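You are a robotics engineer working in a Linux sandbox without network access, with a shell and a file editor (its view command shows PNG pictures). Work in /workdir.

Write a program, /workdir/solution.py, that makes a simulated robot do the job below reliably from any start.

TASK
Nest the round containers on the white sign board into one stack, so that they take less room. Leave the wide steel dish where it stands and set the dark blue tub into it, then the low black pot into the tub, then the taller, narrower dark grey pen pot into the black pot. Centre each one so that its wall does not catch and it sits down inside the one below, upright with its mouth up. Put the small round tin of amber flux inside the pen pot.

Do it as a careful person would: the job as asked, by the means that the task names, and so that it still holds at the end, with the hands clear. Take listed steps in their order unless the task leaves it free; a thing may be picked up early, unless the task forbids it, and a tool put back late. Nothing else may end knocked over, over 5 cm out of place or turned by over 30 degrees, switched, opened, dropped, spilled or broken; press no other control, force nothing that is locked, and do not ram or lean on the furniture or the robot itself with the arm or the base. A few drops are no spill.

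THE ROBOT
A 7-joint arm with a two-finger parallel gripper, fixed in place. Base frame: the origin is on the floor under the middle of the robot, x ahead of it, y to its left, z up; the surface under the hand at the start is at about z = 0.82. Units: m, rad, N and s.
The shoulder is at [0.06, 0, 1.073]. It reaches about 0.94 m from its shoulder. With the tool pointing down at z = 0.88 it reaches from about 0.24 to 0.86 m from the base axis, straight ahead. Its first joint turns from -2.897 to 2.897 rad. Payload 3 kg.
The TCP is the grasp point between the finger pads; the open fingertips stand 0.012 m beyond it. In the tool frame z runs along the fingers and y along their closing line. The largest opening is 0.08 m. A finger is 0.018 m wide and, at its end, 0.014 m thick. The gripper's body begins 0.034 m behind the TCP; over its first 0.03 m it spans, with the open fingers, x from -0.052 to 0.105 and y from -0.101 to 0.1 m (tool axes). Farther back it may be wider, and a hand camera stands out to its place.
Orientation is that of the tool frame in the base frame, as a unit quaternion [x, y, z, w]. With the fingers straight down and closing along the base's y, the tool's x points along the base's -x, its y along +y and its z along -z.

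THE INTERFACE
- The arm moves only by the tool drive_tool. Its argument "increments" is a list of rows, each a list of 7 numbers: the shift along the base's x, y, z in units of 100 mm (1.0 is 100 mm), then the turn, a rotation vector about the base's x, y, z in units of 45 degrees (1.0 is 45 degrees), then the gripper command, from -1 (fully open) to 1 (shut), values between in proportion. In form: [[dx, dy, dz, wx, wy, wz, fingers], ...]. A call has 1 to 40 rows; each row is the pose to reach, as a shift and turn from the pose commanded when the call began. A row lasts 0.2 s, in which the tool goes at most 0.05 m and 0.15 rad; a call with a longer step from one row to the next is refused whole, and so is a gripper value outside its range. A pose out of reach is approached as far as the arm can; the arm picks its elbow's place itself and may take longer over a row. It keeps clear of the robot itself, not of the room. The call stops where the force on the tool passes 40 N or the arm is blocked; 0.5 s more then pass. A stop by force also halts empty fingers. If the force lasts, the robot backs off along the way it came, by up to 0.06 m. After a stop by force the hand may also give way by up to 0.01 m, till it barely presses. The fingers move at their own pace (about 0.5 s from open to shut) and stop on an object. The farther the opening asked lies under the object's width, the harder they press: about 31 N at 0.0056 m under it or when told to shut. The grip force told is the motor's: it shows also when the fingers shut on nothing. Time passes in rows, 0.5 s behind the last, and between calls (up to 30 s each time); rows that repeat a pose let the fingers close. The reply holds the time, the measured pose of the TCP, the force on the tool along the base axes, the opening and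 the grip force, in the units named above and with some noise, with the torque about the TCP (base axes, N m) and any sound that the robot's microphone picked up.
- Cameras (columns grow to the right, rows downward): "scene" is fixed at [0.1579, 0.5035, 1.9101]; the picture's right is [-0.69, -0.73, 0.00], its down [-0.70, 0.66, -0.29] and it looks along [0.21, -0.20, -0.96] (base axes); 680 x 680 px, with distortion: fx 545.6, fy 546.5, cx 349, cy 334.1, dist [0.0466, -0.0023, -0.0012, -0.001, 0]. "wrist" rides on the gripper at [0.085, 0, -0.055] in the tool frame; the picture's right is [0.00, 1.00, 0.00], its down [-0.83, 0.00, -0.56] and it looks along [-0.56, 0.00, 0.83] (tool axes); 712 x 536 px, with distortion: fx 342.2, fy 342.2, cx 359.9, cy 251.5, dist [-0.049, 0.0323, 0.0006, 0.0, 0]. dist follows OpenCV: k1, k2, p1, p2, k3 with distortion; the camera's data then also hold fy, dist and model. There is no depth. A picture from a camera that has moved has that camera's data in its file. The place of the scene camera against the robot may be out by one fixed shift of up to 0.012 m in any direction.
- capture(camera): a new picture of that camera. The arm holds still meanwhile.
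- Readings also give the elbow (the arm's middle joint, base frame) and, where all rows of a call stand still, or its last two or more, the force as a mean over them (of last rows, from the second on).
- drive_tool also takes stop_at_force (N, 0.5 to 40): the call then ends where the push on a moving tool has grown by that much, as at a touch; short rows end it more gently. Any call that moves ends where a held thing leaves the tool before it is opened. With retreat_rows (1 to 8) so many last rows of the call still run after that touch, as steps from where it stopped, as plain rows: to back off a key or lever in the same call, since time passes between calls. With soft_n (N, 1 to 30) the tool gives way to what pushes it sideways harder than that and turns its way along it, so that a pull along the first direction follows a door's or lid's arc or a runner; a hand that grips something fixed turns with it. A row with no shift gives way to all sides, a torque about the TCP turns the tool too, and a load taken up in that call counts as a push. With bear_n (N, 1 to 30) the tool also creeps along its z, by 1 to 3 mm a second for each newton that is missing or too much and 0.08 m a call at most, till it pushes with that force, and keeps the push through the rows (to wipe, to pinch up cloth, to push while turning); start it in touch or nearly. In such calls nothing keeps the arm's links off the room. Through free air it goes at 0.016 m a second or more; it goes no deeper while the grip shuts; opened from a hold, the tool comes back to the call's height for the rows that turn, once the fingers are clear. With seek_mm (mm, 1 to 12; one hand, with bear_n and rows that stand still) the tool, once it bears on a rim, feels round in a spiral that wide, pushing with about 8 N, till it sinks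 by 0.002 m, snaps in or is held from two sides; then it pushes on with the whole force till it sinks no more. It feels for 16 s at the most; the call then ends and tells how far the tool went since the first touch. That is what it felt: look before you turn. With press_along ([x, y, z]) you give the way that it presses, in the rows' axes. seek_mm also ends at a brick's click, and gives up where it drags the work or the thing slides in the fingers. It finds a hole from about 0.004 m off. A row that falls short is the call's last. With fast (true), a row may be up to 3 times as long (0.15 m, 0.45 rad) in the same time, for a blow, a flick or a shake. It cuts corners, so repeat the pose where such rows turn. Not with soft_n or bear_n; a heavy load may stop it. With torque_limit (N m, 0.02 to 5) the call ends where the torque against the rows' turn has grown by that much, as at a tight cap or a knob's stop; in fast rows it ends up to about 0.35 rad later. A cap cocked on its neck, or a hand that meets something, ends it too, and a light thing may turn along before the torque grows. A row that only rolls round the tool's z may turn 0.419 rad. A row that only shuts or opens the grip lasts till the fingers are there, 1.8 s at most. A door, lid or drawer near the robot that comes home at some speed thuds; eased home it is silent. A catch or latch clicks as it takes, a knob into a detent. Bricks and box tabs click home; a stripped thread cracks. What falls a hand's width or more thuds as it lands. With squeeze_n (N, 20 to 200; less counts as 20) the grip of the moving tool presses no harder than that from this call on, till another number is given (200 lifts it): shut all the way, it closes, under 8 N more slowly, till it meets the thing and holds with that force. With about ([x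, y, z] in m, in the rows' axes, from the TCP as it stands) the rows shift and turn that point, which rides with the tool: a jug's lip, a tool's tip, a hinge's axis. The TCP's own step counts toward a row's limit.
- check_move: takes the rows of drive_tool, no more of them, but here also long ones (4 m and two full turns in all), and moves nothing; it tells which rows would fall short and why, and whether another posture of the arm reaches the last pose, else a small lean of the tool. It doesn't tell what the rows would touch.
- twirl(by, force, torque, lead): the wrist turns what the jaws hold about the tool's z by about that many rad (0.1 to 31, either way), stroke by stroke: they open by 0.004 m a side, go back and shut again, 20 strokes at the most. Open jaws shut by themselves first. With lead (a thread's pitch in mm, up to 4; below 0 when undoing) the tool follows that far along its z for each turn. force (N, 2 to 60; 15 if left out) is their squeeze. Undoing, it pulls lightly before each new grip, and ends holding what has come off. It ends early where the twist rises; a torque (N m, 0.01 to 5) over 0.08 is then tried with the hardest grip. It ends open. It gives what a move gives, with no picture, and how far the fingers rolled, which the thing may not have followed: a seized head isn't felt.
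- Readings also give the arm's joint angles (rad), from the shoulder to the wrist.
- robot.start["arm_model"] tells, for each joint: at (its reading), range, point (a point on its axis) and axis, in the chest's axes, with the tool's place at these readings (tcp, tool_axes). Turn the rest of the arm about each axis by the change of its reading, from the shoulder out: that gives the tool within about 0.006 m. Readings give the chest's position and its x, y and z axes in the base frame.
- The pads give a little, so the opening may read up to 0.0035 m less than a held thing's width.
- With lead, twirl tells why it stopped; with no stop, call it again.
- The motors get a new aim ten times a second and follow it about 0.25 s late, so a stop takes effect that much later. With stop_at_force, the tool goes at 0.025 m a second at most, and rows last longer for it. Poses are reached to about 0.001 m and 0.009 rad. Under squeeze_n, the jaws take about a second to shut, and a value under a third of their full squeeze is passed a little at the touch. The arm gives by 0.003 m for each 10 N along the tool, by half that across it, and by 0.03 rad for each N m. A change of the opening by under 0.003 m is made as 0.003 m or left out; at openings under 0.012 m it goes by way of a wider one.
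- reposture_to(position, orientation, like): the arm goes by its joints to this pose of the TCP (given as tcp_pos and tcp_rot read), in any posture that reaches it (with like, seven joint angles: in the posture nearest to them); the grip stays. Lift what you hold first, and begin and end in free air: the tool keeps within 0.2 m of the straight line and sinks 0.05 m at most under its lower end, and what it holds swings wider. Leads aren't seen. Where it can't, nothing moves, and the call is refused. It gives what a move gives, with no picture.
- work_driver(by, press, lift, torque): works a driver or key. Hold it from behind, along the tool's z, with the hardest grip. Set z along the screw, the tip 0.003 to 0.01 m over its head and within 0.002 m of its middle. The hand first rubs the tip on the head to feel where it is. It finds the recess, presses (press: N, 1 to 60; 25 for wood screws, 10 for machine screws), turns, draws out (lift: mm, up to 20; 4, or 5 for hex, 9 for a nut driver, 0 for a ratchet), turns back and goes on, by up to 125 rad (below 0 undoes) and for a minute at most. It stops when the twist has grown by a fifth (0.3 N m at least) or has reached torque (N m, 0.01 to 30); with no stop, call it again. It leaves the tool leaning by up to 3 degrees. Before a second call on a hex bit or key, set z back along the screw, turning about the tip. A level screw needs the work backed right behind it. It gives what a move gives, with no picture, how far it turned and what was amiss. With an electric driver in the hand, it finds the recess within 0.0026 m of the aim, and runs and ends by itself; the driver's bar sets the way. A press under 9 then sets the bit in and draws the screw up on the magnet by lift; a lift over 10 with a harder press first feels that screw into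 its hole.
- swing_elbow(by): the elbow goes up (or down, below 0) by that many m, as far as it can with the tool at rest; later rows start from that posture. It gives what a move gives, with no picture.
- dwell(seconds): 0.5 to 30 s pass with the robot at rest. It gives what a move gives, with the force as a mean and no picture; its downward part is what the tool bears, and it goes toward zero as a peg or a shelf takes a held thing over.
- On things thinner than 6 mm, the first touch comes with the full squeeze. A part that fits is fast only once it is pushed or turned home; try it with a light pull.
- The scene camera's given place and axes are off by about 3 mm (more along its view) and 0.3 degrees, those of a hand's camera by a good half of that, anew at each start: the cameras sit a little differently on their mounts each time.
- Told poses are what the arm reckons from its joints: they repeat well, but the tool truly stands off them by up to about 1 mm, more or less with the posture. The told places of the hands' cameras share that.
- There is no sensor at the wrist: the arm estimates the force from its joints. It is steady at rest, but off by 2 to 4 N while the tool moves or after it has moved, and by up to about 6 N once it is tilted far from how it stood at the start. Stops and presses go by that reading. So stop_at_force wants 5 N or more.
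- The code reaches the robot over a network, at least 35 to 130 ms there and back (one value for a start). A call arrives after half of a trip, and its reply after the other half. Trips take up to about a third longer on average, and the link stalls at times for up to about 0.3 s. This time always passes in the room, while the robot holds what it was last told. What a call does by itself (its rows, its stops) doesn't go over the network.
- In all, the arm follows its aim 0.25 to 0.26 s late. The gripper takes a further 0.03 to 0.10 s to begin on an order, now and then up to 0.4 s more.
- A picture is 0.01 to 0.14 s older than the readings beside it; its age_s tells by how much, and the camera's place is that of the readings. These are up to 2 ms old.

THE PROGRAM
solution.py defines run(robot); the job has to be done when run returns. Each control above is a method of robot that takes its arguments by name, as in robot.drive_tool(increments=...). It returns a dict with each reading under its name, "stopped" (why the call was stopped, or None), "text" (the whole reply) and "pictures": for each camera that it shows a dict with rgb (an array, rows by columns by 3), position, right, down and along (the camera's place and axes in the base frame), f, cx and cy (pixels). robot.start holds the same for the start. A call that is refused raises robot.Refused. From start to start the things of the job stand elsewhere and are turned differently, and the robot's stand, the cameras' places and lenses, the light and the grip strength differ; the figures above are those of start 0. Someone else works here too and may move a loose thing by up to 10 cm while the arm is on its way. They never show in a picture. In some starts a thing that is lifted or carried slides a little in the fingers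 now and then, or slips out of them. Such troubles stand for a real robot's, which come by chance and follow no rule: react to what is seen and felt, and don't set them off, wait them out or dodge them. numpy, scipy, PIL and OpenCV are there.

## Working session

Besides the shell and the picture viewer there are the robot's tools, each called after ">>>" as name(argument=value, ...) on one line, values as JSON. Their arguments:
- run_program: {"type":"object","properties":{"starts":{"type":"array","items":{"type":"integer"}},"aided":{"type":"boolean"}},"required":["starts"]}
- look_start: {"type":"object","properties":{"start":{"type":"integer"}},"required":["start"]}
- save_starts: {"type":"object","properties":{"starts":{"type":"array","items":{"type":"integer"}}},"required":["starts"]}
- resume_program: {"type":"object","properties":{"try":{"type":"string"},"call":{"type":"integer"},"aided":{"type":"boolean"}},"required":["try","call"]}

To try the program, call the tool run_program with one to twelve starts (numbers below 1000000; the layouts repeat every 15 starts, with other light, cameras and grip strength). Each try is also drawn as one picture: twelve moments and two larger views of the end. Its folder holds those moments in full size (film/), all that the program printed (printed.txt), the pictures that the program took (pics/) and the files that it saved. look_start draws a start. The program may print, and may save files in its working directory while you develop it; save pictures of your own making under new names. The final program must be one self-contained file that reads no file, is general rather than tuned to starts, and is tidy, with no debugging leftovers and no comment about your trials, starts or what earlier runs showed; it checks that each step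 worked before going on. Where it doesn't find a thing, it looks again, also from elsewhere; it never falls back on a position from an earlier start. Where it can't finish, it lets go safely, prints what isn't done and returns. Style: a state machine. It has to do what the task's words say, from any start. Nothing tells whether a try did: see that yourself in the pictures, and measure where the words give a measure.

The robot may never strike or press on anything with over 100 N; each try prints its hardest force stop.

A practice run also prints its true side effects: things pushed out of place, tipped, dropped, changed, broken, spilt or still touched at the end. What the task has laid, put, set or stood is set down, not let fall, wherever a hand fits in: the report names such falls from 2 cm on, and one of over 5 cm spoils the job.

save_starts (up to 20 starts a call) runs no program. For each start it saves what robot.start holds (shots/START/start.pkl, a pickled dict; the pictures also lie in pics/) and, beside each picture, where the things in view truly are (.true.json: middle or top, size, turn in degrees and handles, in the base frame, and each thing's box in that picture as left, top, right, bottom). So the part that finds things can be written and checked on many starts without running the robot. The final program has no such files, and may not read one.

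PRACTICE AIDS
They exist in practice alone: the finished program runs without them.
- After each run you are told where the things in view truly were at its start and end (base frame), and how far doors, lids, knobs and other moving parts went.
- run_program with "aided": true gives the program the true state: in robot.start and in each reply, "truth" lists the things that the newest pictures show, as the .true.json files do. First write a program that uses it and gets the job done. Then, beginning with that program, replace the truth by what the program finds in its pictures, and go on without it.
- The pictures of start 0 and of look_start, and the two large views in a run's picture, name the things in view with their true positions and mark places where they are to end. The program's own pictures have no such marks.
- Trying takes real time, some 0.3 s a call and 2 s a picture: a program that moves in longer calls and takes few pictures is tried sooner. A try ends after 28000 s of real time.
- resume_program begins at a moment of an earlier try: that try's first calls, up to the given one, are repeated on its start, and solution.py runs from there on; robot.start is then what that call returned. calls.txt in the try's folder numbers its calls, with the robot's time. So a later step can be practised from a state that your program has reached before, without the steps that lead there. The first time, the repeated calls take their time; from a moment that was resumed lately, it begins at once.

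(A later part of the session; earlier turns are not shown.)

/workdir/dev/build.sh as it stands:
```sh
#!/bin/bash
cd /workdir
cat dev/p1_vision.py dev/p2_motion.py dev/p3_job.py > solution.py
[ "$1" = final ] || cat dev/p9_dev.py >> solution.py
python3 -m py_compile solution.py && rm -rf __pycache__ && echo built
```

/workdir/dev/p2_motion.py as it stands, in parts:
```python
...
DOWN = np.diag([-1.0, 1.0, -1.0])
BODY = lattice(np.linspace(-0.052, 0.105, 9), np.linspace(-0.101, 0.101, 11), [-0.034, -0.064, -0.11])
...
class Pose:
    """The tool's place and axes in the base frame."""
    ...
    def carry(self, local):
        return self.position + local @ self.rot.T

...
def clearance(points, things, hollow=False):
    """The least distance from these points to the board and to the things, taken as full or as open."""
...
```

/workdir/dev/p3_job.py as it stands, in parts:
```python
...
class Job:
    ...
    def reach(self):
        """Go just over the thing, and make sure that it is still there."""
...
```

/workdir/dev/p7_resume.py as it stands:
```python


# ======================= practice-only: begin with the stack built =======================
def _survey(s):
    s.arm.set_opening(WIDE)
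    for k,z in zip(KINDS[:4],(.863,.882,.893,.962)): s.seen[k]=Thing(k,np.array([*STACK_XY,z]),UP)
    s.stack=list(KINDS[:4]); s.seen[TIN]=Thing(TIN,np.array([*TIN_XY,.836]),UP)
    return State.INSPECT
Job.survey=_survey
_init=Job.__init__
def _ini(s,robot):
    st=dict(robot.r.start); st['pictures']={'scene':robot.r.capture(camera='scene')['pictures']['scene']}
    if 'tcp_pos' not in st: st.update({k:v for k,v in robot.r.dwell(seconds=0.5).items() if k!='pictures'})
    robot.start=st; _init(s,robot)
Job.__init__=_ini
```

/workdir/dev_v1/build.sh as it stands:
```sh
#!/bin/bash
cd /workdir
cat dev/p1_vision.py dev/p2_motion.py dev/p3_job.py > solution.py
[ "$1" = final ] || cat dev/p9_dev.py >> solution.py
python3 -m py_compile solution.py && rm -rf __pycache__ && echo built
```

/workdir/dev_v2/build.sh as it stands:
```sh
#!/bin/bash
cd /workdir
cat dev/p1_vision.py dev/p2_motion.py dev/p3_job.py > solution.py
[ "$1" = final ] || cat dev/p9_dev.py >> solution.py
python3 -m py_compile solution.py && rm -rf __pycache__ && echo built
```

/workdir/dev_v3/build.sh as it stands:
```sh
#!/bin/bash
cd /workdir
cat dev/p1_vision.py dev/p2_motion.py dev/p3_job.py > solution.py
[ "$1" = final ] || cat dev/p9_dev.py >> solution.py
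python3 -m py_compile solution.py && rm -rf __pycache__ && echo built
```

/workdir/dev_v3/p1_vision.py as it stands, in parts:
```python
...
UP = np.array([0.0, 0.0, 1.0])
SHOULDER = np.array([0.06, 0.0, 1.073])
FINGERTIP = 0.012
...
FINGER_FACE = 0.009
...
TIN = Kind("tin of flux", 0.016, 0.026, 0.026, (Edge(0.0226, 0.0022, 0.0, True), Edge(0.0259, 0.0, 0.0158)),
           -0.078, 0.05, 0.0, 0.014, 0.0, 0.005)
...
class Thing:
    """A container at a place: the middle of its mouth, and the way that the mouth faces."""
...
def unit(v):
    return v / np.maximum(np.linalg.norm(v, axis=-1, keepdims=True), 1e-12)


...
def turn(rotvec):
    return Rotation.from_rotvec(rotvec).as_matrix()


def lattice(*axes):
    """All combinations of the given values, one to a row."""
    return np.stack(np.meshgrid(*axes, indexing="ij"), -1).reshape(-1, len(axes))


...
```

```bash
cd /workdir; awk '$2>=165 && $2<=175' runs/031_start116/calls.txt; dev/build.sh; echo "STACK_XY=(.277,.211); TIN_XY=(.392,.814)" >> solution.py; cat dev/p7_resume.py >> solution.py
```

```text
109 168.3 s drive_tool
110 168.3 s capture
111 169.4 s capture
112 174.0 s drive_tool
113 174.1 s capture
built
```

>>> resume_program(try="031_start116", call=110)

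```text
start 116: the program ran to its end; ended at 217 s after 31 calls; force stops 0; side effects: none; picture: runs/033_start116/film.png
truly, at the start (base frame, m): blue plastic tub middle [0.435, 0.04, 0.844], turned -127.0 degrees; steel parts dish middle [0.277, 0.213, 0.842], turned 179.0 degrees; black scrap pot middle [0.544, 0.233, 0.847], turned 1.0 degrees; pen pot middle [0.219, 0.673, 0.869], turned 123.0 degrees; tin of rosin flux middle [0.331, 0.806, 0.828], turned -69.0 degrees
truly, at the end (base frame, m): blue plastic tub middle [0.279, 0.213, 0.859], turned -29.0 degrees; steel parts dish middle [0.277, 0.213, 0.842], turned 179.0 degrees; black scrap pot middle [0.277, 0.211, 0.866], turned 94.0 degrees; pen pot middle [0.277, 0.211, 0.912], turned 158.0 degrees; tin of rosin flux middle [0.275, 0.208, 0.875], turned 144.0 degrees; black smartphone side button middle [0.532, 0.437, 0.825], slid to -0.0 (shut 0.0, open 0.001); black smartphone middle [0.506, 0.474, 0.825], turned -89.0 degrees
truly, parts that move: black smartphone side button slides from 0 (shut) to 1 (open) mm: -0 at the start, -0 to -0 on the way, -0 at the end
Done: the tub, the black pot and the pen pot are nested in the dish, with the tin inside.
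```

```bash
cd /workdir; python3 dev/t_elbow.py 033; grep -E "SWING|STOP|TEXT" runs/033_start116/log.txt | cut -c1-170; dev/build.sh final; rm -rf dev_v4; cp -r dev dev_v4; grep -c "_log\|truth" solution.py; awk 'length>120' solution.py | wc -l
```

```text
((0.038, 2), 0.62, '033_start116')
max roll 0.62
   SWING dt=1.5 dp=0.0000 elbow [-0.1439, 0.0461, 1.3242] -> [-0.0959, -0.032, 1.358] q=[0.38, -0.74, 0.35, 2.71, 0.24, 1.24, -0.23] 
   SWING dt=1.0 dp=0.0006 elbow [0.2217, 0.2451, 1.216] -> [0.2059, 0.2513, 1.222] q=[0.95, 0.85, 0.32, 1.29, -0.37, 0.61, 0.19] 
   SWING dt=1.4 dp=0.0006 elbow [0.253, 0.252, 1.1511] -> [0.2141, 0.2701, 1.1748] q=[0.97, 1.01, 0.33, 1.12, -0.39, 0.59, -3.0] 
built
0
0
```

>>> run_program(starts=[140,141,142,143,144,145,146,147,148,149,150,151])

```text
start 140: the program ran to its end; ended at 138 s after 103 calls; force stops 0; side effects: none; picture: runs/034_start140/film.png
truly, at the start (base frame, m): blue plastic tub middle [0.364, 0.326, 0.843], turned -101.0 degrees; steel parts dish middle [0.182, 0.5, 0.842], turned 76.0 degrees; black scrap pot middle [0.662, 0.585, 0.847], turned -140.0 degrees; pen pot middle [0.07, 0.695, 0.87], turned 96.0 degrees; tin of rosin flux middle [0.324, 0.767, 0.828], turned 71.0 degrees
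truly, at the end (base frame, m): blue plastic tub middle [0.185, 0.499, 0.858], turned -71.0 degrees; steel parts dish middle [0.182, 0.5, 0.842], turned 76.0 degrees; black scrap pot middle [0.186, 0.499, 0.866], turned -83.0 degrees; pen pot middle [0.185, 0.499, 0.912], turned 84.0 degrees; tin of rosin flux middle [0.184, 0.5, 0.875], turned 58.0 degrees; black smartphone middle [0.436, 0.544, 0.825], turned -89.0 degrees; black smartphone side button middle [0.461, 0.508, 0.825], slid to -0.0 (shut 0.0, open 0.001)
truly, parts that move: black smartphone side button slides from 0 (shut) to 1 (open) mm: -0 at the start, -0 to -0 on the way, -0 at the end
Done: the tub, the black pot and the pen pot are nested in the dish, with the tin inside.

start 141: the program ran to its end; ended at 158 s after 104 calls; force stops 0; side effects: none; picture: runs/034_start141/film.png
truly, at the start (base frame, m): blue plastic tub middle [0.629, 0.036, 0.844], turned -104.0 degrees; steel parts dish middle [0.386, 0.356, 0.841], turned 153.0 degrees; black scrap pot middle [0.784, 0.293, 0.847], turned 38.0 degrees; pen pot middle [0.259, 0.263, 0.869], turned -52.0 degrees; tin of rosin flux middle [0.446, 0.763, 0.828], turned -180.0 degrees
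truly, at the end (base frame, m): blue plastic tub middle [0.384, 0.358, 0.857], turned -110.0 degrees; steel parts dish middle [0.386, 0.356, 0.841], turned 153.0 degrees; black scrap pot middle [0.385, 0.358, 0.865], turned 124.0 degrees; pen pot middle [0.385, 0.358, 0.912], turned -13.0 degrees; tin of rosin flux middle [0.384, 0.357, 0.875], turned 81.0 degrees; black smartphone middle [0.613, 0.438, 0.825], turned -89.0 degrees
truly, parts that move: black smartphone side button slides from 0 (shut) to 1 (open) mm: -0 at the start, -0 to -0 on the way, -0 at the end
Done: the tub, the black pot and the pen pot are nested in the dish, with the tin inside.

start 142: the program ran to its end; ended at 142 s after 93 calls; force stops 0; side effects: none; picture: runs/034_start142/film.png
truly, at the start (base frame, m): blue plastic tub middle [0.463, 0.131, 0.844], turned -55.0 degrees; steel parts dish middle [0.365, 0.281, 0.841], turned -48.0 degrees; black scrap pot middle [0.708, 0.444, 0.847], turned 22.0 degrees; pen pot middle [0.115, 0.648, 0.869], turned 138.0 degrees; tin of rosin flux middle [0.46, 0.762, 0.828], turned -135.0 degrees; black smartphone middle [0.506, 0.474, 0.825], turned -89.0 degrees
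truly, at the end (base frame, m): blue plastic tub middle [0.367, 0.279, 0.857], turned -4.0 degrees; steel parts dish middle [0.365, 0.281, 0.841], turned -48.0 degrees; black scrap pot middle [0.367, 0.278, 0.865], turned 22.0 degrees; pen pot middle [0.367, 0.278, 0.911], turned 87.0 degrees; tin of rosin flux middle [0.525, 0.796, 0.828], turned -132.0 degrees; black smartphone middle [0.506, 0.474, 0.825], turned -89.0 degrees; black smartphone side button middle [0.532, 0.437, 0.825], slid to -0.0 (shut 0.0, open 0.001); silver foil pouch middle [0.568, 0.585, 0.825]
truly, parts that move: black smartphone side button slides from 0 (shut) to 1 (open) mm: -0 at the start, -0 to -0 on the way, -0 at the end
Not done: the tin of flux is out of reach. Still to be nested: tin of flux.

start 143: the program ran to its end; ended at 152 s after 108 calls; force stops 0; side effects: none; picture: runs/034_start143/film.png
truly, at the start (base frame, m): blue plastic tub middle [0.606, 0.077, 0.843], turned 70.0 degrees; steel parts dish middle [0.24, 0.243, 0.841], turned -155.0 degrees; black scrap pot middle [0.73, 0.25, 0.847], turned 38.0 degrees; pen pot middle [0.146, 0.434, 0.869], turned -93.0 degrees; tin of rosin flux middle [0.27, 0.645, 0.828], turned -136.0 degrees; curled blue liner scrap middle [0.689, -0.116, 0.834], its own corners [[0.764, -0.144, 0.837], [0.689, -0.073, 0.829], [0.69, -0.069, 0.827], [0.76, -0.141, 0.837]], 66% lying open; self-adhesive light strip middle [0.759, -0.005, 0.829], its own corners [[0.74, -0.03, 0.821], [0.909, 0.337, 0.823], [0.909, 0.337, 0.829], [0.742, -0.035, 0.821]], 98% lying open; blue backing liner middle [0.76, -0.004, 0.829], its own corners [[0.701, -0.048, 0.826], [0.908, 0.337, 0.823], [0.908, 0.337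, 0.829], [0.703, -0.051, 0.822]], 99% lying open
truly, at the end (base frame, m): blue plastic tub middle [0.242, 0.244, 0.857], turned -153.0 degrees; steel parts dish middle [0.24, 0.243, 0.841], turned -155.0 degrees; black scrap pot middle [0.244, 0.245, 0.865], turned 165.0 degrees; pen pot middle [0.244, 0.245, 0.912], turned -50.0 degrees; tin of rosin flux middle [0.244, 0.245, 0.875], turned -133.0 degrees; black smartphone middle [0.577, 0.403, 0.825], turned -89.0 degrees
truly, parts that move: black smartphone side button slides from 0 (shut) to 1 (open) mm: -0 at the start, -0 to -0 on the way, -0 at the end
Done: the tub, the black pot and the pen pot are nested in the dish, with the tin inside.

start 144: the program ran to its end; ended at 157 s after 107 calls; force stops 0; side effects: none; picture: runs/034_start144/film.png
truly, at the start (base frame, m): blue plastic tub middle [0.479, 0.036, 0.844], turned 109.0 degrees; steel parts dish middle [0.26, 0.225, 0.842], turned 162.0 degrees; black scrap pot middle [0.59, 0.277, 0.847], turned 17.0 degrees; pen pot middle [0.142, 0.583, 0.869], turned 24.0 degrees; tin of rosin flux middle [0.305, 0.745, 0.828], turned 57.0 degrees; curled blue liner scrap middle [0.618, -0.046, 0.834], its own corners [[0.693, -0.073, 0.837], [0.618, -0.002, 0.829], [0.619, 0.002, 0.827], [0.689, -0.07, 0.837]], 66% lying open; self-adhesive light strip middle [0.688, 0.066, 0.829], its own corners [[0.67, 0.041, 0.821], [0.838, 0.407, 0.823], [0.838, 0.407, 0.829], [0.672, 0.036, 0.821]], 98% lying open; blue backing liner middle [0.689, 0.067, 0.829], its own corners [[0.63, 0.023, 0.826], [0.837, 0.408, 0.823], [0.837, 0.408, 0.829], [0.632, 0.02, 0.822]], 99% lying open
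truly, at the end (base frame, m): blue plastic tub middle [0.26, 0.225, 0.858], turned 74.0 degrees; steel parts dish middle [0.26, 0.225, 0.842], turned 162.0 degrees; black scrap pot middle [0.256, 0.224, 0.866], turned -44.0 degrees; pen pot middle [0.257, 0.225, 0.912], turned 73.0 degrees; tin of rosin flux middle [0.25, 0.228, 0.875], turned -147.0 degrees; black smartphone side button middle [0.532, 0.437, 0.825], slid to -0.0 (shut 0.0, open 0.001); black smartphone middle [0.506, 0.474, 0.825], turned -89.0 degrees
truly, parts that move: black smartphone side button slides from 0 (shut) to 1 (open) mm: -0 at the start, -0 to -0 on the way, -0 at the end
Done: the tub, the black pot and the pen pot are nested in the dish, with the tin inside.

start 145: the program ran to its end; ended at 158 s after 108 calls; force stops 0; side effects: none; picture: runs/034_start145/film.png
truly, at the start (base frame, m): blue plastic tub middle [0.488, -0.28, 0.843], turned -92.0 degrees; steel parts dish middle [0.407, -0.033, 0.841], turned -156.0 degrees; black scrap pot middle [0.65, -0.25, 0.847], turned -90.0 degrees; pen pot middle [0.338, 0.213, 0.869], turned -6.0 degrees; tin of rosin flux middle [0.819, 0.27, 0.828], turned 80.0 degrees; black smartphone side button middle [0.635, -0.118, 0.825], slid to -0.0 (shut 0.0, open 0.001); black smartphone middle [0.643, -0.073, 0.825], turned -134.0 degrees; silver foil pouch middle [0.765, -0.038, 0.825]
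truly, at the end (base frame, m): blue plastic tub middle [0.408, -0.032, 0.857], turned -17.0 degrees; steel parts dish middle [0.407, -0.033, 0.841], turned -156.0 degrees; black scrap pot middle [0.408, -0.031, 0.865], turned -159.0 degrees; pen pot middle [0.408, -0.03, 0.911], turned -40.0 degrees; tin of rosin flux middle [0.407, -0.033, 0.875], turned 165.0 degrees; black smartphone middle [0.643, -0.073, 0.825], turned -134.0 degrees; silver foil pouch middle [0.765, -0.038, 0.825]
truly, parts that move: black smartphone side button slides from 0 (shut) to 1 (open) mm: -0 at the start, -0 to -0 on the way, -0 at the end
Done: the tub, the black pot and the pen pot are nested in the dish, with the tin inside.

start 146: the program ran to its end; ended at 161 s after 104 calls; force stops 0; side effects: none; picture: runs/034_start146/film.png
truly, at the start (base frame, m): blue plastic tub middle [0.435, 0.04, 0.844], turned -126.0 degrees; steel parts dish middle [0.277, 0.213, 0.842], turned 180.0 degrees; black scrap pot middle [0.544, 0.233, 0.847], turned 1.0 degrees; pen pot middle [0.219, 0.673, 0.869], turned 123.0 degrees; tin of rosin flux middle [0.331, 0.806, 0.828], turned -69.0 degrees; black smartphone middle [0.506, 0.474, 0.825], turned -89.0 degrees
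truly, at the end (base frame, m): blue plastic tub middle [0.277, 0.22, 0.859], turned -33.0 degrees; steel parts dish middle [0.28, 0.219, 0.842], turned 174.0 degrees; black scrap pot middle [0.276, 0.218, 0.866], turned 95.0 degrees; pen pot middle [0.276, 0.218, 0.913], turned 10.0 degrees; tin of rosin flux middle [0.275, 0.218, 0.876], turned 147.0 degrees; black smartphone side button middle [0.532, 0.437, 0.825], slid to -0.0 (shut 0.0, open 0.001); black smartphone middle [0.506, 0.474, 0.825], turned -89.0 degrees
truly, parts that move: black smartphone side button slides from 0 (shut) to 1 (open) mm: -0 at the start, -0 to -0 on the way, -0 at the end
Done: the tub, the black pot and the pen pot are nested in the dish, with the tin inside.

start 147: the program ran to its end; ended at 176 s after 123 calls; force stops 0; side effects: none; picture: runs/034_start147/film.png
truly, at the start (base frame, m): blue plastic tub middle [0.518, -0.308, 0.843], turned -173.0 degrees; steel parts dish middle [0.379, -0.073, 0.842], turned 77.0 degrees; black scrap pot middle [0.865, -0.199, 0.847], turned -98.0 degrees; pen pot middle [0.61, 0.3, 0.869], turned 26.0 degrees; tin of rosin flux middle [0.754, 0.207, 0.828], turned -137.0 degrees; black smartphone middle [0.693, -0.073, 0.825], turned -134.0 degrees; silver foil pouch middle [0.815, -0.038, 0.825]
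truly, at the end (base frame, m): blue plastic tub middle [0.38, -0.076, 0.859], turned -82.0 degrees; steel parts dish middle [0.379, -0.073, 0.842], turned 77.0 degrees; black scrap pot middle [0.38, -0.078, 0.866], turned 149.0 degrees; pen pot middle [0.38, -0.078, 0.913], turned -89.0 degrees; tin of rosin flux middle [0.382, -0.079, 0.876], turned 162.0 degrees; black smartphone middle [0.693, -0.073, 0.825], turned -134.0 degrees
truly, parts that move: black smartphone side button slides from 0 (shut) to 1 (open) mm: -0 at the start, -0 to -0 on the way, -0 at the end
Done: the tub, the black pot and the pen pot are nested in the dish, with the tin inside.

start 148: the program ran to its end; ended at 185 s after 118 calls; force stops 0; side effects: none; picture: runs/034_start148/film.png
truly, at the start (base frame, m): blue plastic tub middle [0.378, -0.126, 0.844], turned 117.0 degrees; steel parts dish middle [0.329, 0.191, 0.842], turned 121.0 degrees; black scrap pot middle [0.843, -0.012, 0.847], turned 116.0 degrees; pen pot middle [0.498, 0.505, 0.87], turned -85.0 degrees; tin of rosin flux middle [0.822, 0.403, 0.828], turned 8.0 degrees; blue backing liner middle [0.485, -0.29, 0.829], its own corners [[0.412, -0.279, 0.826], [0.83, -0.154, 0.823], [0.83, -0.154, 0.829], [0.411, -0.283, 0.822]], 99% lying open; self-adhesive light strip middle [0.483, -0.29, 0.829], its own corners [[0.452, -0.295, 0.821], [0.831, -0.155, 0.823], [0.831, -0.155, 0.829], [0.45, -0.3, 0.821]], 98% lying open; curled blue liner scrap middle [0.355, -0.319, 0.834], its own corners [[0.388, -0.392, 0.837], [0.385, -0.289, 0.829], [0.389, -0.287, 0.827], [0.388, -0.387, 0.837]], 66% lying open
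truly, at the end (base frame, m): blue plastic tub middle [0.33, 0.191, 0.858], turned -159.0 degrees; steel parts dish middle [0.329, 0.191, 0.842], turned 121.0 degrees; black scrap pot middle [0.331, 0.189, 0.866], turned -120.0 degrees; pen pot middle [0.331, 0.189, 0.912], turned -170.0 degrees; tin of rosin flux middle [0.332, 0.188, 0.875], turned -101.0 degrees; black smartphone middle [0.643, 0.127, 0.825], turned -134.0 degrees; black smartphone side button middle [0.635, 0.082, 0.825], slid to -0.0 (shut 0.0, open 0.001)
truly, parts that move: black smartphone side button slides from 0 (shut) to 1 (open) mm: -0 at the start, -0 to -0 on the way, -0 at the end
Done: the tub, the black pot and the pen pot are nested in the dish, with the tin inside.

start 149: the program ran to its end; ended at 132 s after 101 calls; force stops 0; side effects: none; picture: runs/034_start149/film.png
truly, at the start (base frame, m): blue plastic tub middle [0.5, 0.09, 0.845], turned -73.0 degrees; steel parts dish middle [0.375, 0.356, 0.841], turned -91.0 degrees; black scrap pot middle [0.674, 0.409, 0.847], turned -21.0 degrees; pen pot middle [0.27, 0.519, 0.87], turned -113.0 degrees; tin of rosin flux middle [0.277, 0.666, 0.828], turned 115.0 degrees
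truly, at the end (base frame, m): blue plastic tub middle [0.375, 0.356, 0.857], turned -19.0 degrees; steel parts dish middle [0.375, 0.356, 0.841], turned -91.0 degrees; black scrap pot middle [0.374, 0.356, 0.865], turned -3.0 degrees; pen pot middle [0.374, 0.356, 0.911], turned -134.0 degrees; tin of rosin flux middle [0.368, 0.362, 0.874], turned 93.0 degrees; black smartphone side button middle [0.567, 0.472, 0.825], slid to -0.0 (shut 0.0, open 0.001); black smartphone middle [0.542, 0.509, 0.825], turned -89.0 degrees
truly, parts that move: black smartphone side button slides from 0 (shut) to 1 (open) mm: -0 at the start, -0 to -0 on the way, -0 at the end
Done: the tub, the black pot and the pen pot are nested in the dish, with the tin inside.

start 150: the program ran to its end; ended at 155 s after 106 calls; force stops 0; side effects: none; picture: runs/034_start150/film.png
truly, at the start (base frame, m): blue plastic tub middle [0.636, 0.212, 0.843], turned -45.0 degrees; steel parts dish middle [0.426, 0.118, 0.842], turned 177.0 degrees; black scrap pot middle [0.728, 0.306, 0.847], turned -46.0 degrees; pen pot middle [0.146, 0.61, 0.869], turned -157.0 degrees; tin of rosin flux middle [0.442, 0.759, 0.828], turned 101.0 degrees
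truly, at the end (base frame, m): blue plastic tub middle [0.426, 0.119, 0.859], turned -90.0 degrees; steel parts dish middle [0.426, 0.118, 0.842], turned 177.0 degrees; black scrap pot middle [0.423, 0.118, 0.866], turned -18.0 degrees; pen pot middle [0.423, 0.118, 0.912], turned 163.0 degrees; tin of rosin flux middle [0.426, 0.118, 0.875], turned -25.0 degrees; curled blue liner scrap middle [0.689, -0.045, 0.834], its own corners [[0.764, -0.073, 0.837], [0.689, -0.002, 0.829], [0.69, 0.002, 0.827], [0.76, -0.07, 0.837]], 66% lying open
truly, parts that move: black smartphone side button slides from 0 (shut) to 1 (open) mm: -0 at the start, -0 to -0 on the way, -0 at the end
Done: the tub, the black pot and the pen pot are nested in the dish, with the tin inside.

start 151: the program ran to its end; ended at 174 s after 117 calls; force stops 0; side effects: none; picture: runs/034_start151/film.png
truly, at the start (base frame, m): blue plastic tub middle [0.503, 0.056, 0.844], turned -167.0 degrees; steel parts dish middle [0.263, 0.293, 0.841], turned 151.0 degrees; black scrap pot middle [0.713, 0.382, 0.847], turned -154.0 degrees; pen pot middle [0.402, 0.411, 0.869], turned 109.0 degrees; tin of rosin flux middle [0.41, 0.774, 0.828], turned 89.0 degrees; curled blue liner scrap middle [0.689, -0.046, 0.834], its own corners [[0.764, -0.073, 0.837], [0.689, -0.002, 0.829], [0.69, 0.002, 0.827], [0.76, -0.07, 0.837]], 66% lying open
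truly, at the end (base frame, m): blue plastic tub middle [0.265, 0.291, 0.857], turned -77.0 degrees; steel parts dish middle [0.263, 0.293, 0.841], turned 152.0 degrees; black scrap pot middle [0.266, 0.289, 0.865], turned -94.0 degrees; pen pot middle [0.266, 0.289, 0.912], turned 153.0 degrees; tin of rosin flux middle [0.447, 0.862, 0.828], turned 84.0 degrees; black smartphone middle [0.577, 0.474, 0.825], turned -89.0 degrees
truly, parts that move: black smartphone side button slides from 0 (shut) to 1 (open) mm: -0 at the start, -0 to -0 on the way, -0 at the end
Not done: the tin of flux is out of reach. Still to be nested: tin of flux.
```

```bash
cd /workdir
cat > /tmp/h.py <<'E'
exec(open('/workdir/dev/lib.py').read())
def stretch(p):
    tool=p.rot[:,2]; ray=p.position-SHOULDER; return np.linalg.norm(ray-0.207*tool-0.088*unit(ray-tool*(ray@tool)))
def hook(tin,h,pitch,inset,roll=0):
    level=turn(h*UP)@DOWN; rot=turn(level[:,1]*pitch)@level; rot=turn(rot[:,2]*roll)@rot
    tip=np.array([-FINGER_FACE,-0.047,FINGERTIP])
    return Pose(tin.top-inset*np.array([1,0,0])-0.003*UP-rot@tip,rot)
for span in (0.92,0.93,0.94,0.945,0.95,0.955,0.96):
    tin=Thing(TIN,np.array([0.06+span,0,.836]),UP); o=[]
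    for gapmin in (0.004,0.001):
        b=min(((stretch(p),h,pi,ro,clearance(p.carry(BODY),[])) for h,pi,ro in lattice(np.radians(np.arange(120,181,5)),np.arange(.6,1.05,.02),[0]) for p in [hook(tin,h,pi,.012,ro)] if clearance(p.carry(BODY),[])>gapmin))
        o.append('stretch %.4f head %.0f pitch %.2f gap %.4f'%(b[0],np.degrees(b[1]),b[2],b[4]))
    print(span,' | '.join(o))
E
python3 /tmp/h.py; tail -4 runs/034_start151/calls.txt; tail -4 runs/034_start142/calls.txt
```

```text
0.92 stretch 0.6886 head 150 pitch 0.96 gap 0.0042 | stretch 0.6873 head 150 pitch 1.00 gap 0.0017
0.93 stretch 0.6984 head 150 pitch 0.96 gap 0.0042 | stretch 0.6970 head 150 pitch 1.00 gap 0.0017
0.94 stretch 0.7082 head 150 pitch 0.96 gap 0.0042 | stretch 0.7068 head 150 pitch 1.00 gap 0.0017
0.945 stretch 0.7131 head 150 pitch 0.96 gap 0.0042 | stretch 0.7117 head 150 pitch 1.00 gap 0.0017
0.95 stretch 0.7180 head 150 pitch 0.96 gap 0.0042 | stretch 0.7166 head 150 pitch 1.00 gap 0.0017
0.955 stretch 0.7229 head 150 pitch 0.96 gap 0.0042 | stretch 0.7214 head 150 pitch 1.00 gap 0.0017
0.96 stretch 0.7278 head 150 pitch 0.96 gap 0.0042 | stretch 0.7263 head 150 pitch 1.00 gap 0.0017
114 164.5 s capture
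115 169.4 s drive_tool
116 169.6 s capture
117 174.2 s drive_tool
90 133.3 s capture
91 137.7 s drive_tool
92 137.8 s capture
93 142.0 s drive_tool
```

```bash
cd /workdir; ls; ls dev; wc -l dev/p*.py solution.py; cat dev/build.sh; cat dev/sub.py
```

```text
dev
dev_v1
dev_v2
dev_v3
dev_v4
pics
runs
shots
solution.py
start0
base.py
build.sh
cam.py
drop.sh
lib.py
p1_vision.py
p2_motion.py
p3_job.py
p7_resume.py
p8_drop.py
p9_dev.py
sub.py
sum.sh
t_bundle.py
t_cal.py
t_colour.py
t_detect.py
t_elbow.py
t_far.py
t_fit.py
t_floor.py
t_lying.py
t_lying2.py
t_moves.py
t_phantom.py
t_rimdark.py
t_scores.py
t_slide.py
t_tinpot.py
   416 dev/p1_vision.py
   250 dev/p2_motion.py
   501 dev/p3_job.py
    15 dev/p7_resume.py
    19 dev/p8_drop.py
    67 dev/p9_dev.py
  1167 solution.py
  2435 total
#!/bin/bash
cd /workdir
cat dev/p1_vision.py dev/p2_motion.py dev/p3_job.py > solution.py
[ "$1" = final ] || cat dev/p9_dev.py >> solution.py
python3 -m py_compile solution.py && rm -rf __pycache__ && echo built
def sub(path, old, new):
    s=open(path).read(); assert s.count(old)==1,(path,old,s.count(old)); open(path,'w').write(s.replace(old,new))
def between(path, a, b, new):
    s=open(path).read(); i=s.index(a); j=s.index(b,i); open(path,'w').write(s[:i]+new+s[j:])
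V,M,J='/workdir/dev/p1_vision.py','/workdir/dev/p2_motion.py','/workdir/dev/p3_job.py'
```

```bash
cd /workdir; cat dev/p2_motion.py
```

```text
# ---------------------------------------------------------------- the hand and the arm

DOWN = np.diag([-1.0, 1.0, -1.0])
BODY = lattice(np.linspace(-0.052, 0.105, 9), np.linspace(-0.101, 0.101, 11), [-0.034, -0.064, -0.11])
PAD = 0.008   # from the middle of a finger's pad to its tip
CLUTTER = 0.02   # the height of other things on the board
UPPER_ARM, FOREARM = 0.3266, 0.3928
HEADINGS = np.radians(np.arange(-90, 181, 10))   # of the hand against its bearing, which the wrist allows


@dataclass(frozen=True)
class Pose:
    """The tool's place and axes in the base frame."""
    position: np.ndarray
    rot: np.ndarray

    def carry(self, local):
        return self.position + local @ self.rot.T

    def shifted(self, shift):
        return Pose(self.position + shift, self.rot)

    def at_height(self, z):
        return self.shifted(UP * (z - self.position[2]))

    def backed(self, distance):
        return self.shifted(-distance * self.rot[:, 2])

    def polar(self):
        """Bearing and distance from the shoulder, height, and the tool's heading and lean against that bearing."""
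        bearing = bearing_of(self.position)
        rot = turn(-bearing * UP) @ self.rot @ DOWN
        lean = turn_onto(UP, rot[:, 2])
        ahead = lean.T @ rot[:, 0]
        heading = (np.arctan2(ahead[1], ahead[0]) + 2.3) % (2 * np.pi) - 2.3
        return np.array([bearing, span_of(self.position), self.position[2], heading,
                         *Rotation.from_matrix(lean).as_rotvec()[:2]])

    @staticmethod
    def from_polar(bearing, span, z, heading=0.0, sideways=0.0, inward=0.0):
        position = np.array([SHOULDER[0] + span * np.cos(bearing), SHOULDER[1] + span * np.sin(bearing), z])
        return Pose(position, turn(bearing * UP) @ turn([sideways, inward, 0.0]) @ turn(heading * UP) @ DOWN)


def bearing_of(point):
    return float(np.arctan2(point[1] - SHOULDER[1], point[0] - SHOULDER[0]))


def span_of(point):
    return float(np.linalg.norm((point - SHOULDER)[:2]))


def gap_between(a, b):
    """The level distance between two points."""
    return float(np.linalg.norm((a - b)[:2]))


def turn_onto(a, b):
    """The smallest rotation that takes one unit vector to another."""
    return turn(unit(np.cross(a, b)) * np.arccos(np.clip(a @ b, -1, 1)))


def finger(side, opening):
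    """The corners of a finger, in tool axes."""
    profile = ((0, FINGERTIP), (0.014, FINGERTIP), (0.014, -0.004), (0, -0.004), (0.025, -0.019), (0.025, -0.036),
               (0.008, -0.036))
    return np.array([[x, side * (opening / 2 + u), z] for x in (-0.01, 0.01) for u, z in profile])


def fingers(opening):
    return np.vstack([finger(-1, opening), finger(1, opening)])


def finger_skin(opening):
    """Closely set points on both fingers, in tool axes."""
    profiles = [finger(side, opening).reshape(2, -1, 3) for side in (-1, 1)]
    return np.vstack([np.linspace(p, np.roll(p, 1, axis=1), 5).reshape(-1, 3) for p in profiles])


def clearance(points, things, hollow=False):
    """The least distance from these points to the board and to the things, taken as full or as open."""
    least = points[:, 2].min() - BOARD_Z
    for thing in things:
        kind, offset = thing.kind, points - thing.foot
        along = offset @ thing.axis
        wall = np.interp(along, (0, kind.height), (kind.foot_radius, kind.radius))
        beside = np.linalg.norm(offset - along[:, None] * thing.axis, axis=1) - wall
        beside = np.abs(beside + 0.003) - 0.003 if hollow else beside
        least = min(least, np.maximum(beside, np.abs(along - kind.height / 2) - kind.height / 2).min())
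    return float(least)


def rise_over(points, things, margin):
    """How far these points have to rise to pass over the things, and over flat clutter on the board."""
    rise = BOARD_Z + CLUTTER + margin - points[:, 2].min()
    for thing in things:
        outline = thing.outline()
        extent = np.linalg.norm((outline - thing.middle)[:, :2], axis=1).max()
        over = np.linalg.norm((points - thing.middle)[:, :2], axis=1) < extent + 0.035
        rise = np.max(outline[:, 2].max() + margin - points[over, 2], initial=rise)
    return max(rise, 0.0)


def strain(pose):
    """How awkward a pose is for the arm: near 0 when easy, infinite when out of reach."""
    tool = pose.rot[:, 2]
    ray = pose.position - SHOULDER
    wrist = ray - 0.207 * tool - 0.088 * unit(ray - tool * (ray @ tool))
    stretch = np.linalg.norm(wrist)
    heading = pose.polar()[3]
    if not (0.22 < stretch < 0.714 and HEADINGS[0] - 0.1 < heading < HEADINGS[-1] + 0.1):
        return np.inf
    line = wrist / stretch
    dip = np.arccos((FOREARM ** 2 + stretch ** 2 - UPPER_ARM ** 2) / (2 * FOREARM * stretch)) + 0.21
    forearm = line * np.cos(dip) - unit(UP - line * line[2]) * np.sin(dip)
    bend = np.arccos(np.clip(forearm @ tool, -1, 1))
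    return (max(stretch - 0.68, 0) / 0.02) ** 2 + (max(0.32 - stretch, 0) / 0.05) ** 2 \
        + (max(0.6 - bend, 0) / 0.2) ** 2 + 0.05 * heading ** 2


def awkwardness(pose, others):
    """The arm's strain, plus a price for bringing the hand's body near to anything."""
    gap = clearance(pose.carry(BODY), others)
    return np.inf if gap < 0.004 else strain(pose) + (max(0.03 - gap, 0) / 0.012) ** 2


@dataclass(frozen=True)
class Grasp:
    """A way to take a thing: by the wall to one side of its middle (-1 or 1 along the tool's y), or across it (0)."""
    heading: float
    side: int
    depth: float   # how far the fingertips reach down
    pitch: float   # about the fingers' closing line
    lean: float    # outward, beyond the wall's own slope

    def is_like(self, other):
        """Whether both put the fingers in about the same places."""
        alike = np.cos(self.heading - other.heading)
        return abs(alike) > 0.9 and alike * self.side * other.side >= 0

    def pose(self, thing):
        kind = thing.kind
        level = turn_onto(UP, thing.axis) @ turn(self.heading * UP) @ DOWN
        outward = self.side * level[:, 1]
        square = turn(np.cross(thing.axis, outward) * (kind.wall_lean + self.lean)) @ level
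        rot = turn(square[:, 1] * self.pitch) @ square
        corner = PAD * np.cos(self.pitch) + FINGER_FACE * abs(np.sin(self.pitch))
        pad = thing.top + outward * kind.pinch_radius + square[:, 2] * (self.depth - corner)
        return Pose(pad - rot[:, 2] * (FINGERTIP - PAD), rot)


def look_pose(point, distance, heading):
    """A pose that points the fingers at a point from this distance, leaning where it lies far out or close in."""
    inward = np.interp(span_of(point), (0.2, 0.33, 0.68, 0.95), (0.4, 0.0, 0.0, -0.6))
    return Pose.from_polar(bearing_of(point), span_of(point), point[2], heading, inward=inward).backed(distance)


def rows_between(a, b, step):
    """How many rows it takes from one pose to another, at this step each."""
    return max(np.linalg.norm(b.position - a.position) / step, Rotation.from_matrix(b.rot @ a.rot.T).magnitude() / 0.11)


def between(a, b, share):
    spin = Rotation.from_matrix(b.rot @ a.rot.T).as_rotvec()
    return Pose(a.position + (b.position - a.position) * share, turn(spin * share) @ a.rot)


def arc(start, goal):
    """Poses on a way round the robot's base, which keeps the arm clear of itself and the wrist within its range."""
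    return [Pose.from_polar(*values) for values in np.linspace(start.polar(), goal.polar(), 41)]


class Arm:
    """The robot's controls in terms of poses and openings."""

    def __init__(self, robot):
        self.robot = robot
        self.reading = robot.start
        self.command = -1.0
        self.camera_shift = np.zeros(3)

    @property
    def pose(self):
        return Pose(np.array(self.reading["tcp_pos"], float), Rotation.from_quat(self.reading["tcp_rot"]).as_matrix())

    @property
    def opening(self):
        return self.reading["width"]

    def is_at(self, pose):
        here = self.pose
        return (np.linalg.norm(here.position - pose.position) < 0.005
                and Rotation.from_matrix(here.rot @ pose.rot.T).magnitude() < 0.05)

    def rows(self, poses):
        here = self.pose
        return [[*((p.position - here.position) * 10).tolist(),
                 *(Rotation.from_matrix(p.rot @ here.rot.T).as_rotvec() * 4 / np.pi).tolist(), self.command]
                for p in poses]

    def follow(self, poses, **options):
        """Drive through the poses; False if the robot stopped short."""
        for first in range(0, len(poses), 40):
            part = poses[first:first + 40]
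            self.reading = self.robot.drive_tool(increments=self.rows(part), **options)
            if self.reading["stopped"] or not self.is_at(part[-1]):
                return False
        return True

    def trace(self, way, step=0.03, **options):
        """Go through the poses in straight lines, so far each row at the most."""
        way = [self.pose] + way
        marks = np.cumsum([0] + [rows_between(a, b, step) + 1e-6 for a, b in zip(way, way[1:])])
        places = np.interp(np.linspace(0, marks[-1], int(marks[-1]) + 2)[1:], marks, np.arange(len(way)))
        legs = np.minimum(places.astype(int), len(way) - 2)
        return self.follow([between(way[i], way[i + 1], place - i) for i, place in zip(legs, places)], **options)

    def slide(self, goal, step=0.03, **options):
        return self.trace([goal], step, **options)

    def raise_elbow(self):
        """Swing the elbow back up if it has drifted aside, where it would hang low over the things."""
        joints = self.reading["joint angles"]
        if abs(np.sin(joints[1]) * np.sin(joints[2])) > 0.15:
            self.reading = self.robot.swing_elbow(by=0.2)

    def set_opening(self, opening):
        self.command = float(1 - opening / 0.04)

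    def grip(self, opening):
        self.set_opening(opening)
        self.follow([self.pose] * 3)

    def hand_view(self, picture=None):
        """A picture from the hand camera, with the hand masked."""
        pose = self.pose
        view = View(picture or self.robot.capture(camera="wrist")["pictures"]["wrist"], pose.rot @ self.camera_shift)
        for side in (-1, 1):
            view.hide(pose.carry(finger(side, self.opening)))
        view.hide(pose.carry(lattice([-0.03, 0.02], [-0.1, 0.1], [-0.036])))
        return view

    def scene_view(self, picture=None):
        """A picture from the scene camera, with the arm masked."""
        view = View(picture or self.robot.capture(camera="scene")["pictures"]["scene"])
        view.hide_arm(self.reading)
        view.hide(self.pose.carry(np.vstack([BODY, fingers(self.opening)])))
        return view
```

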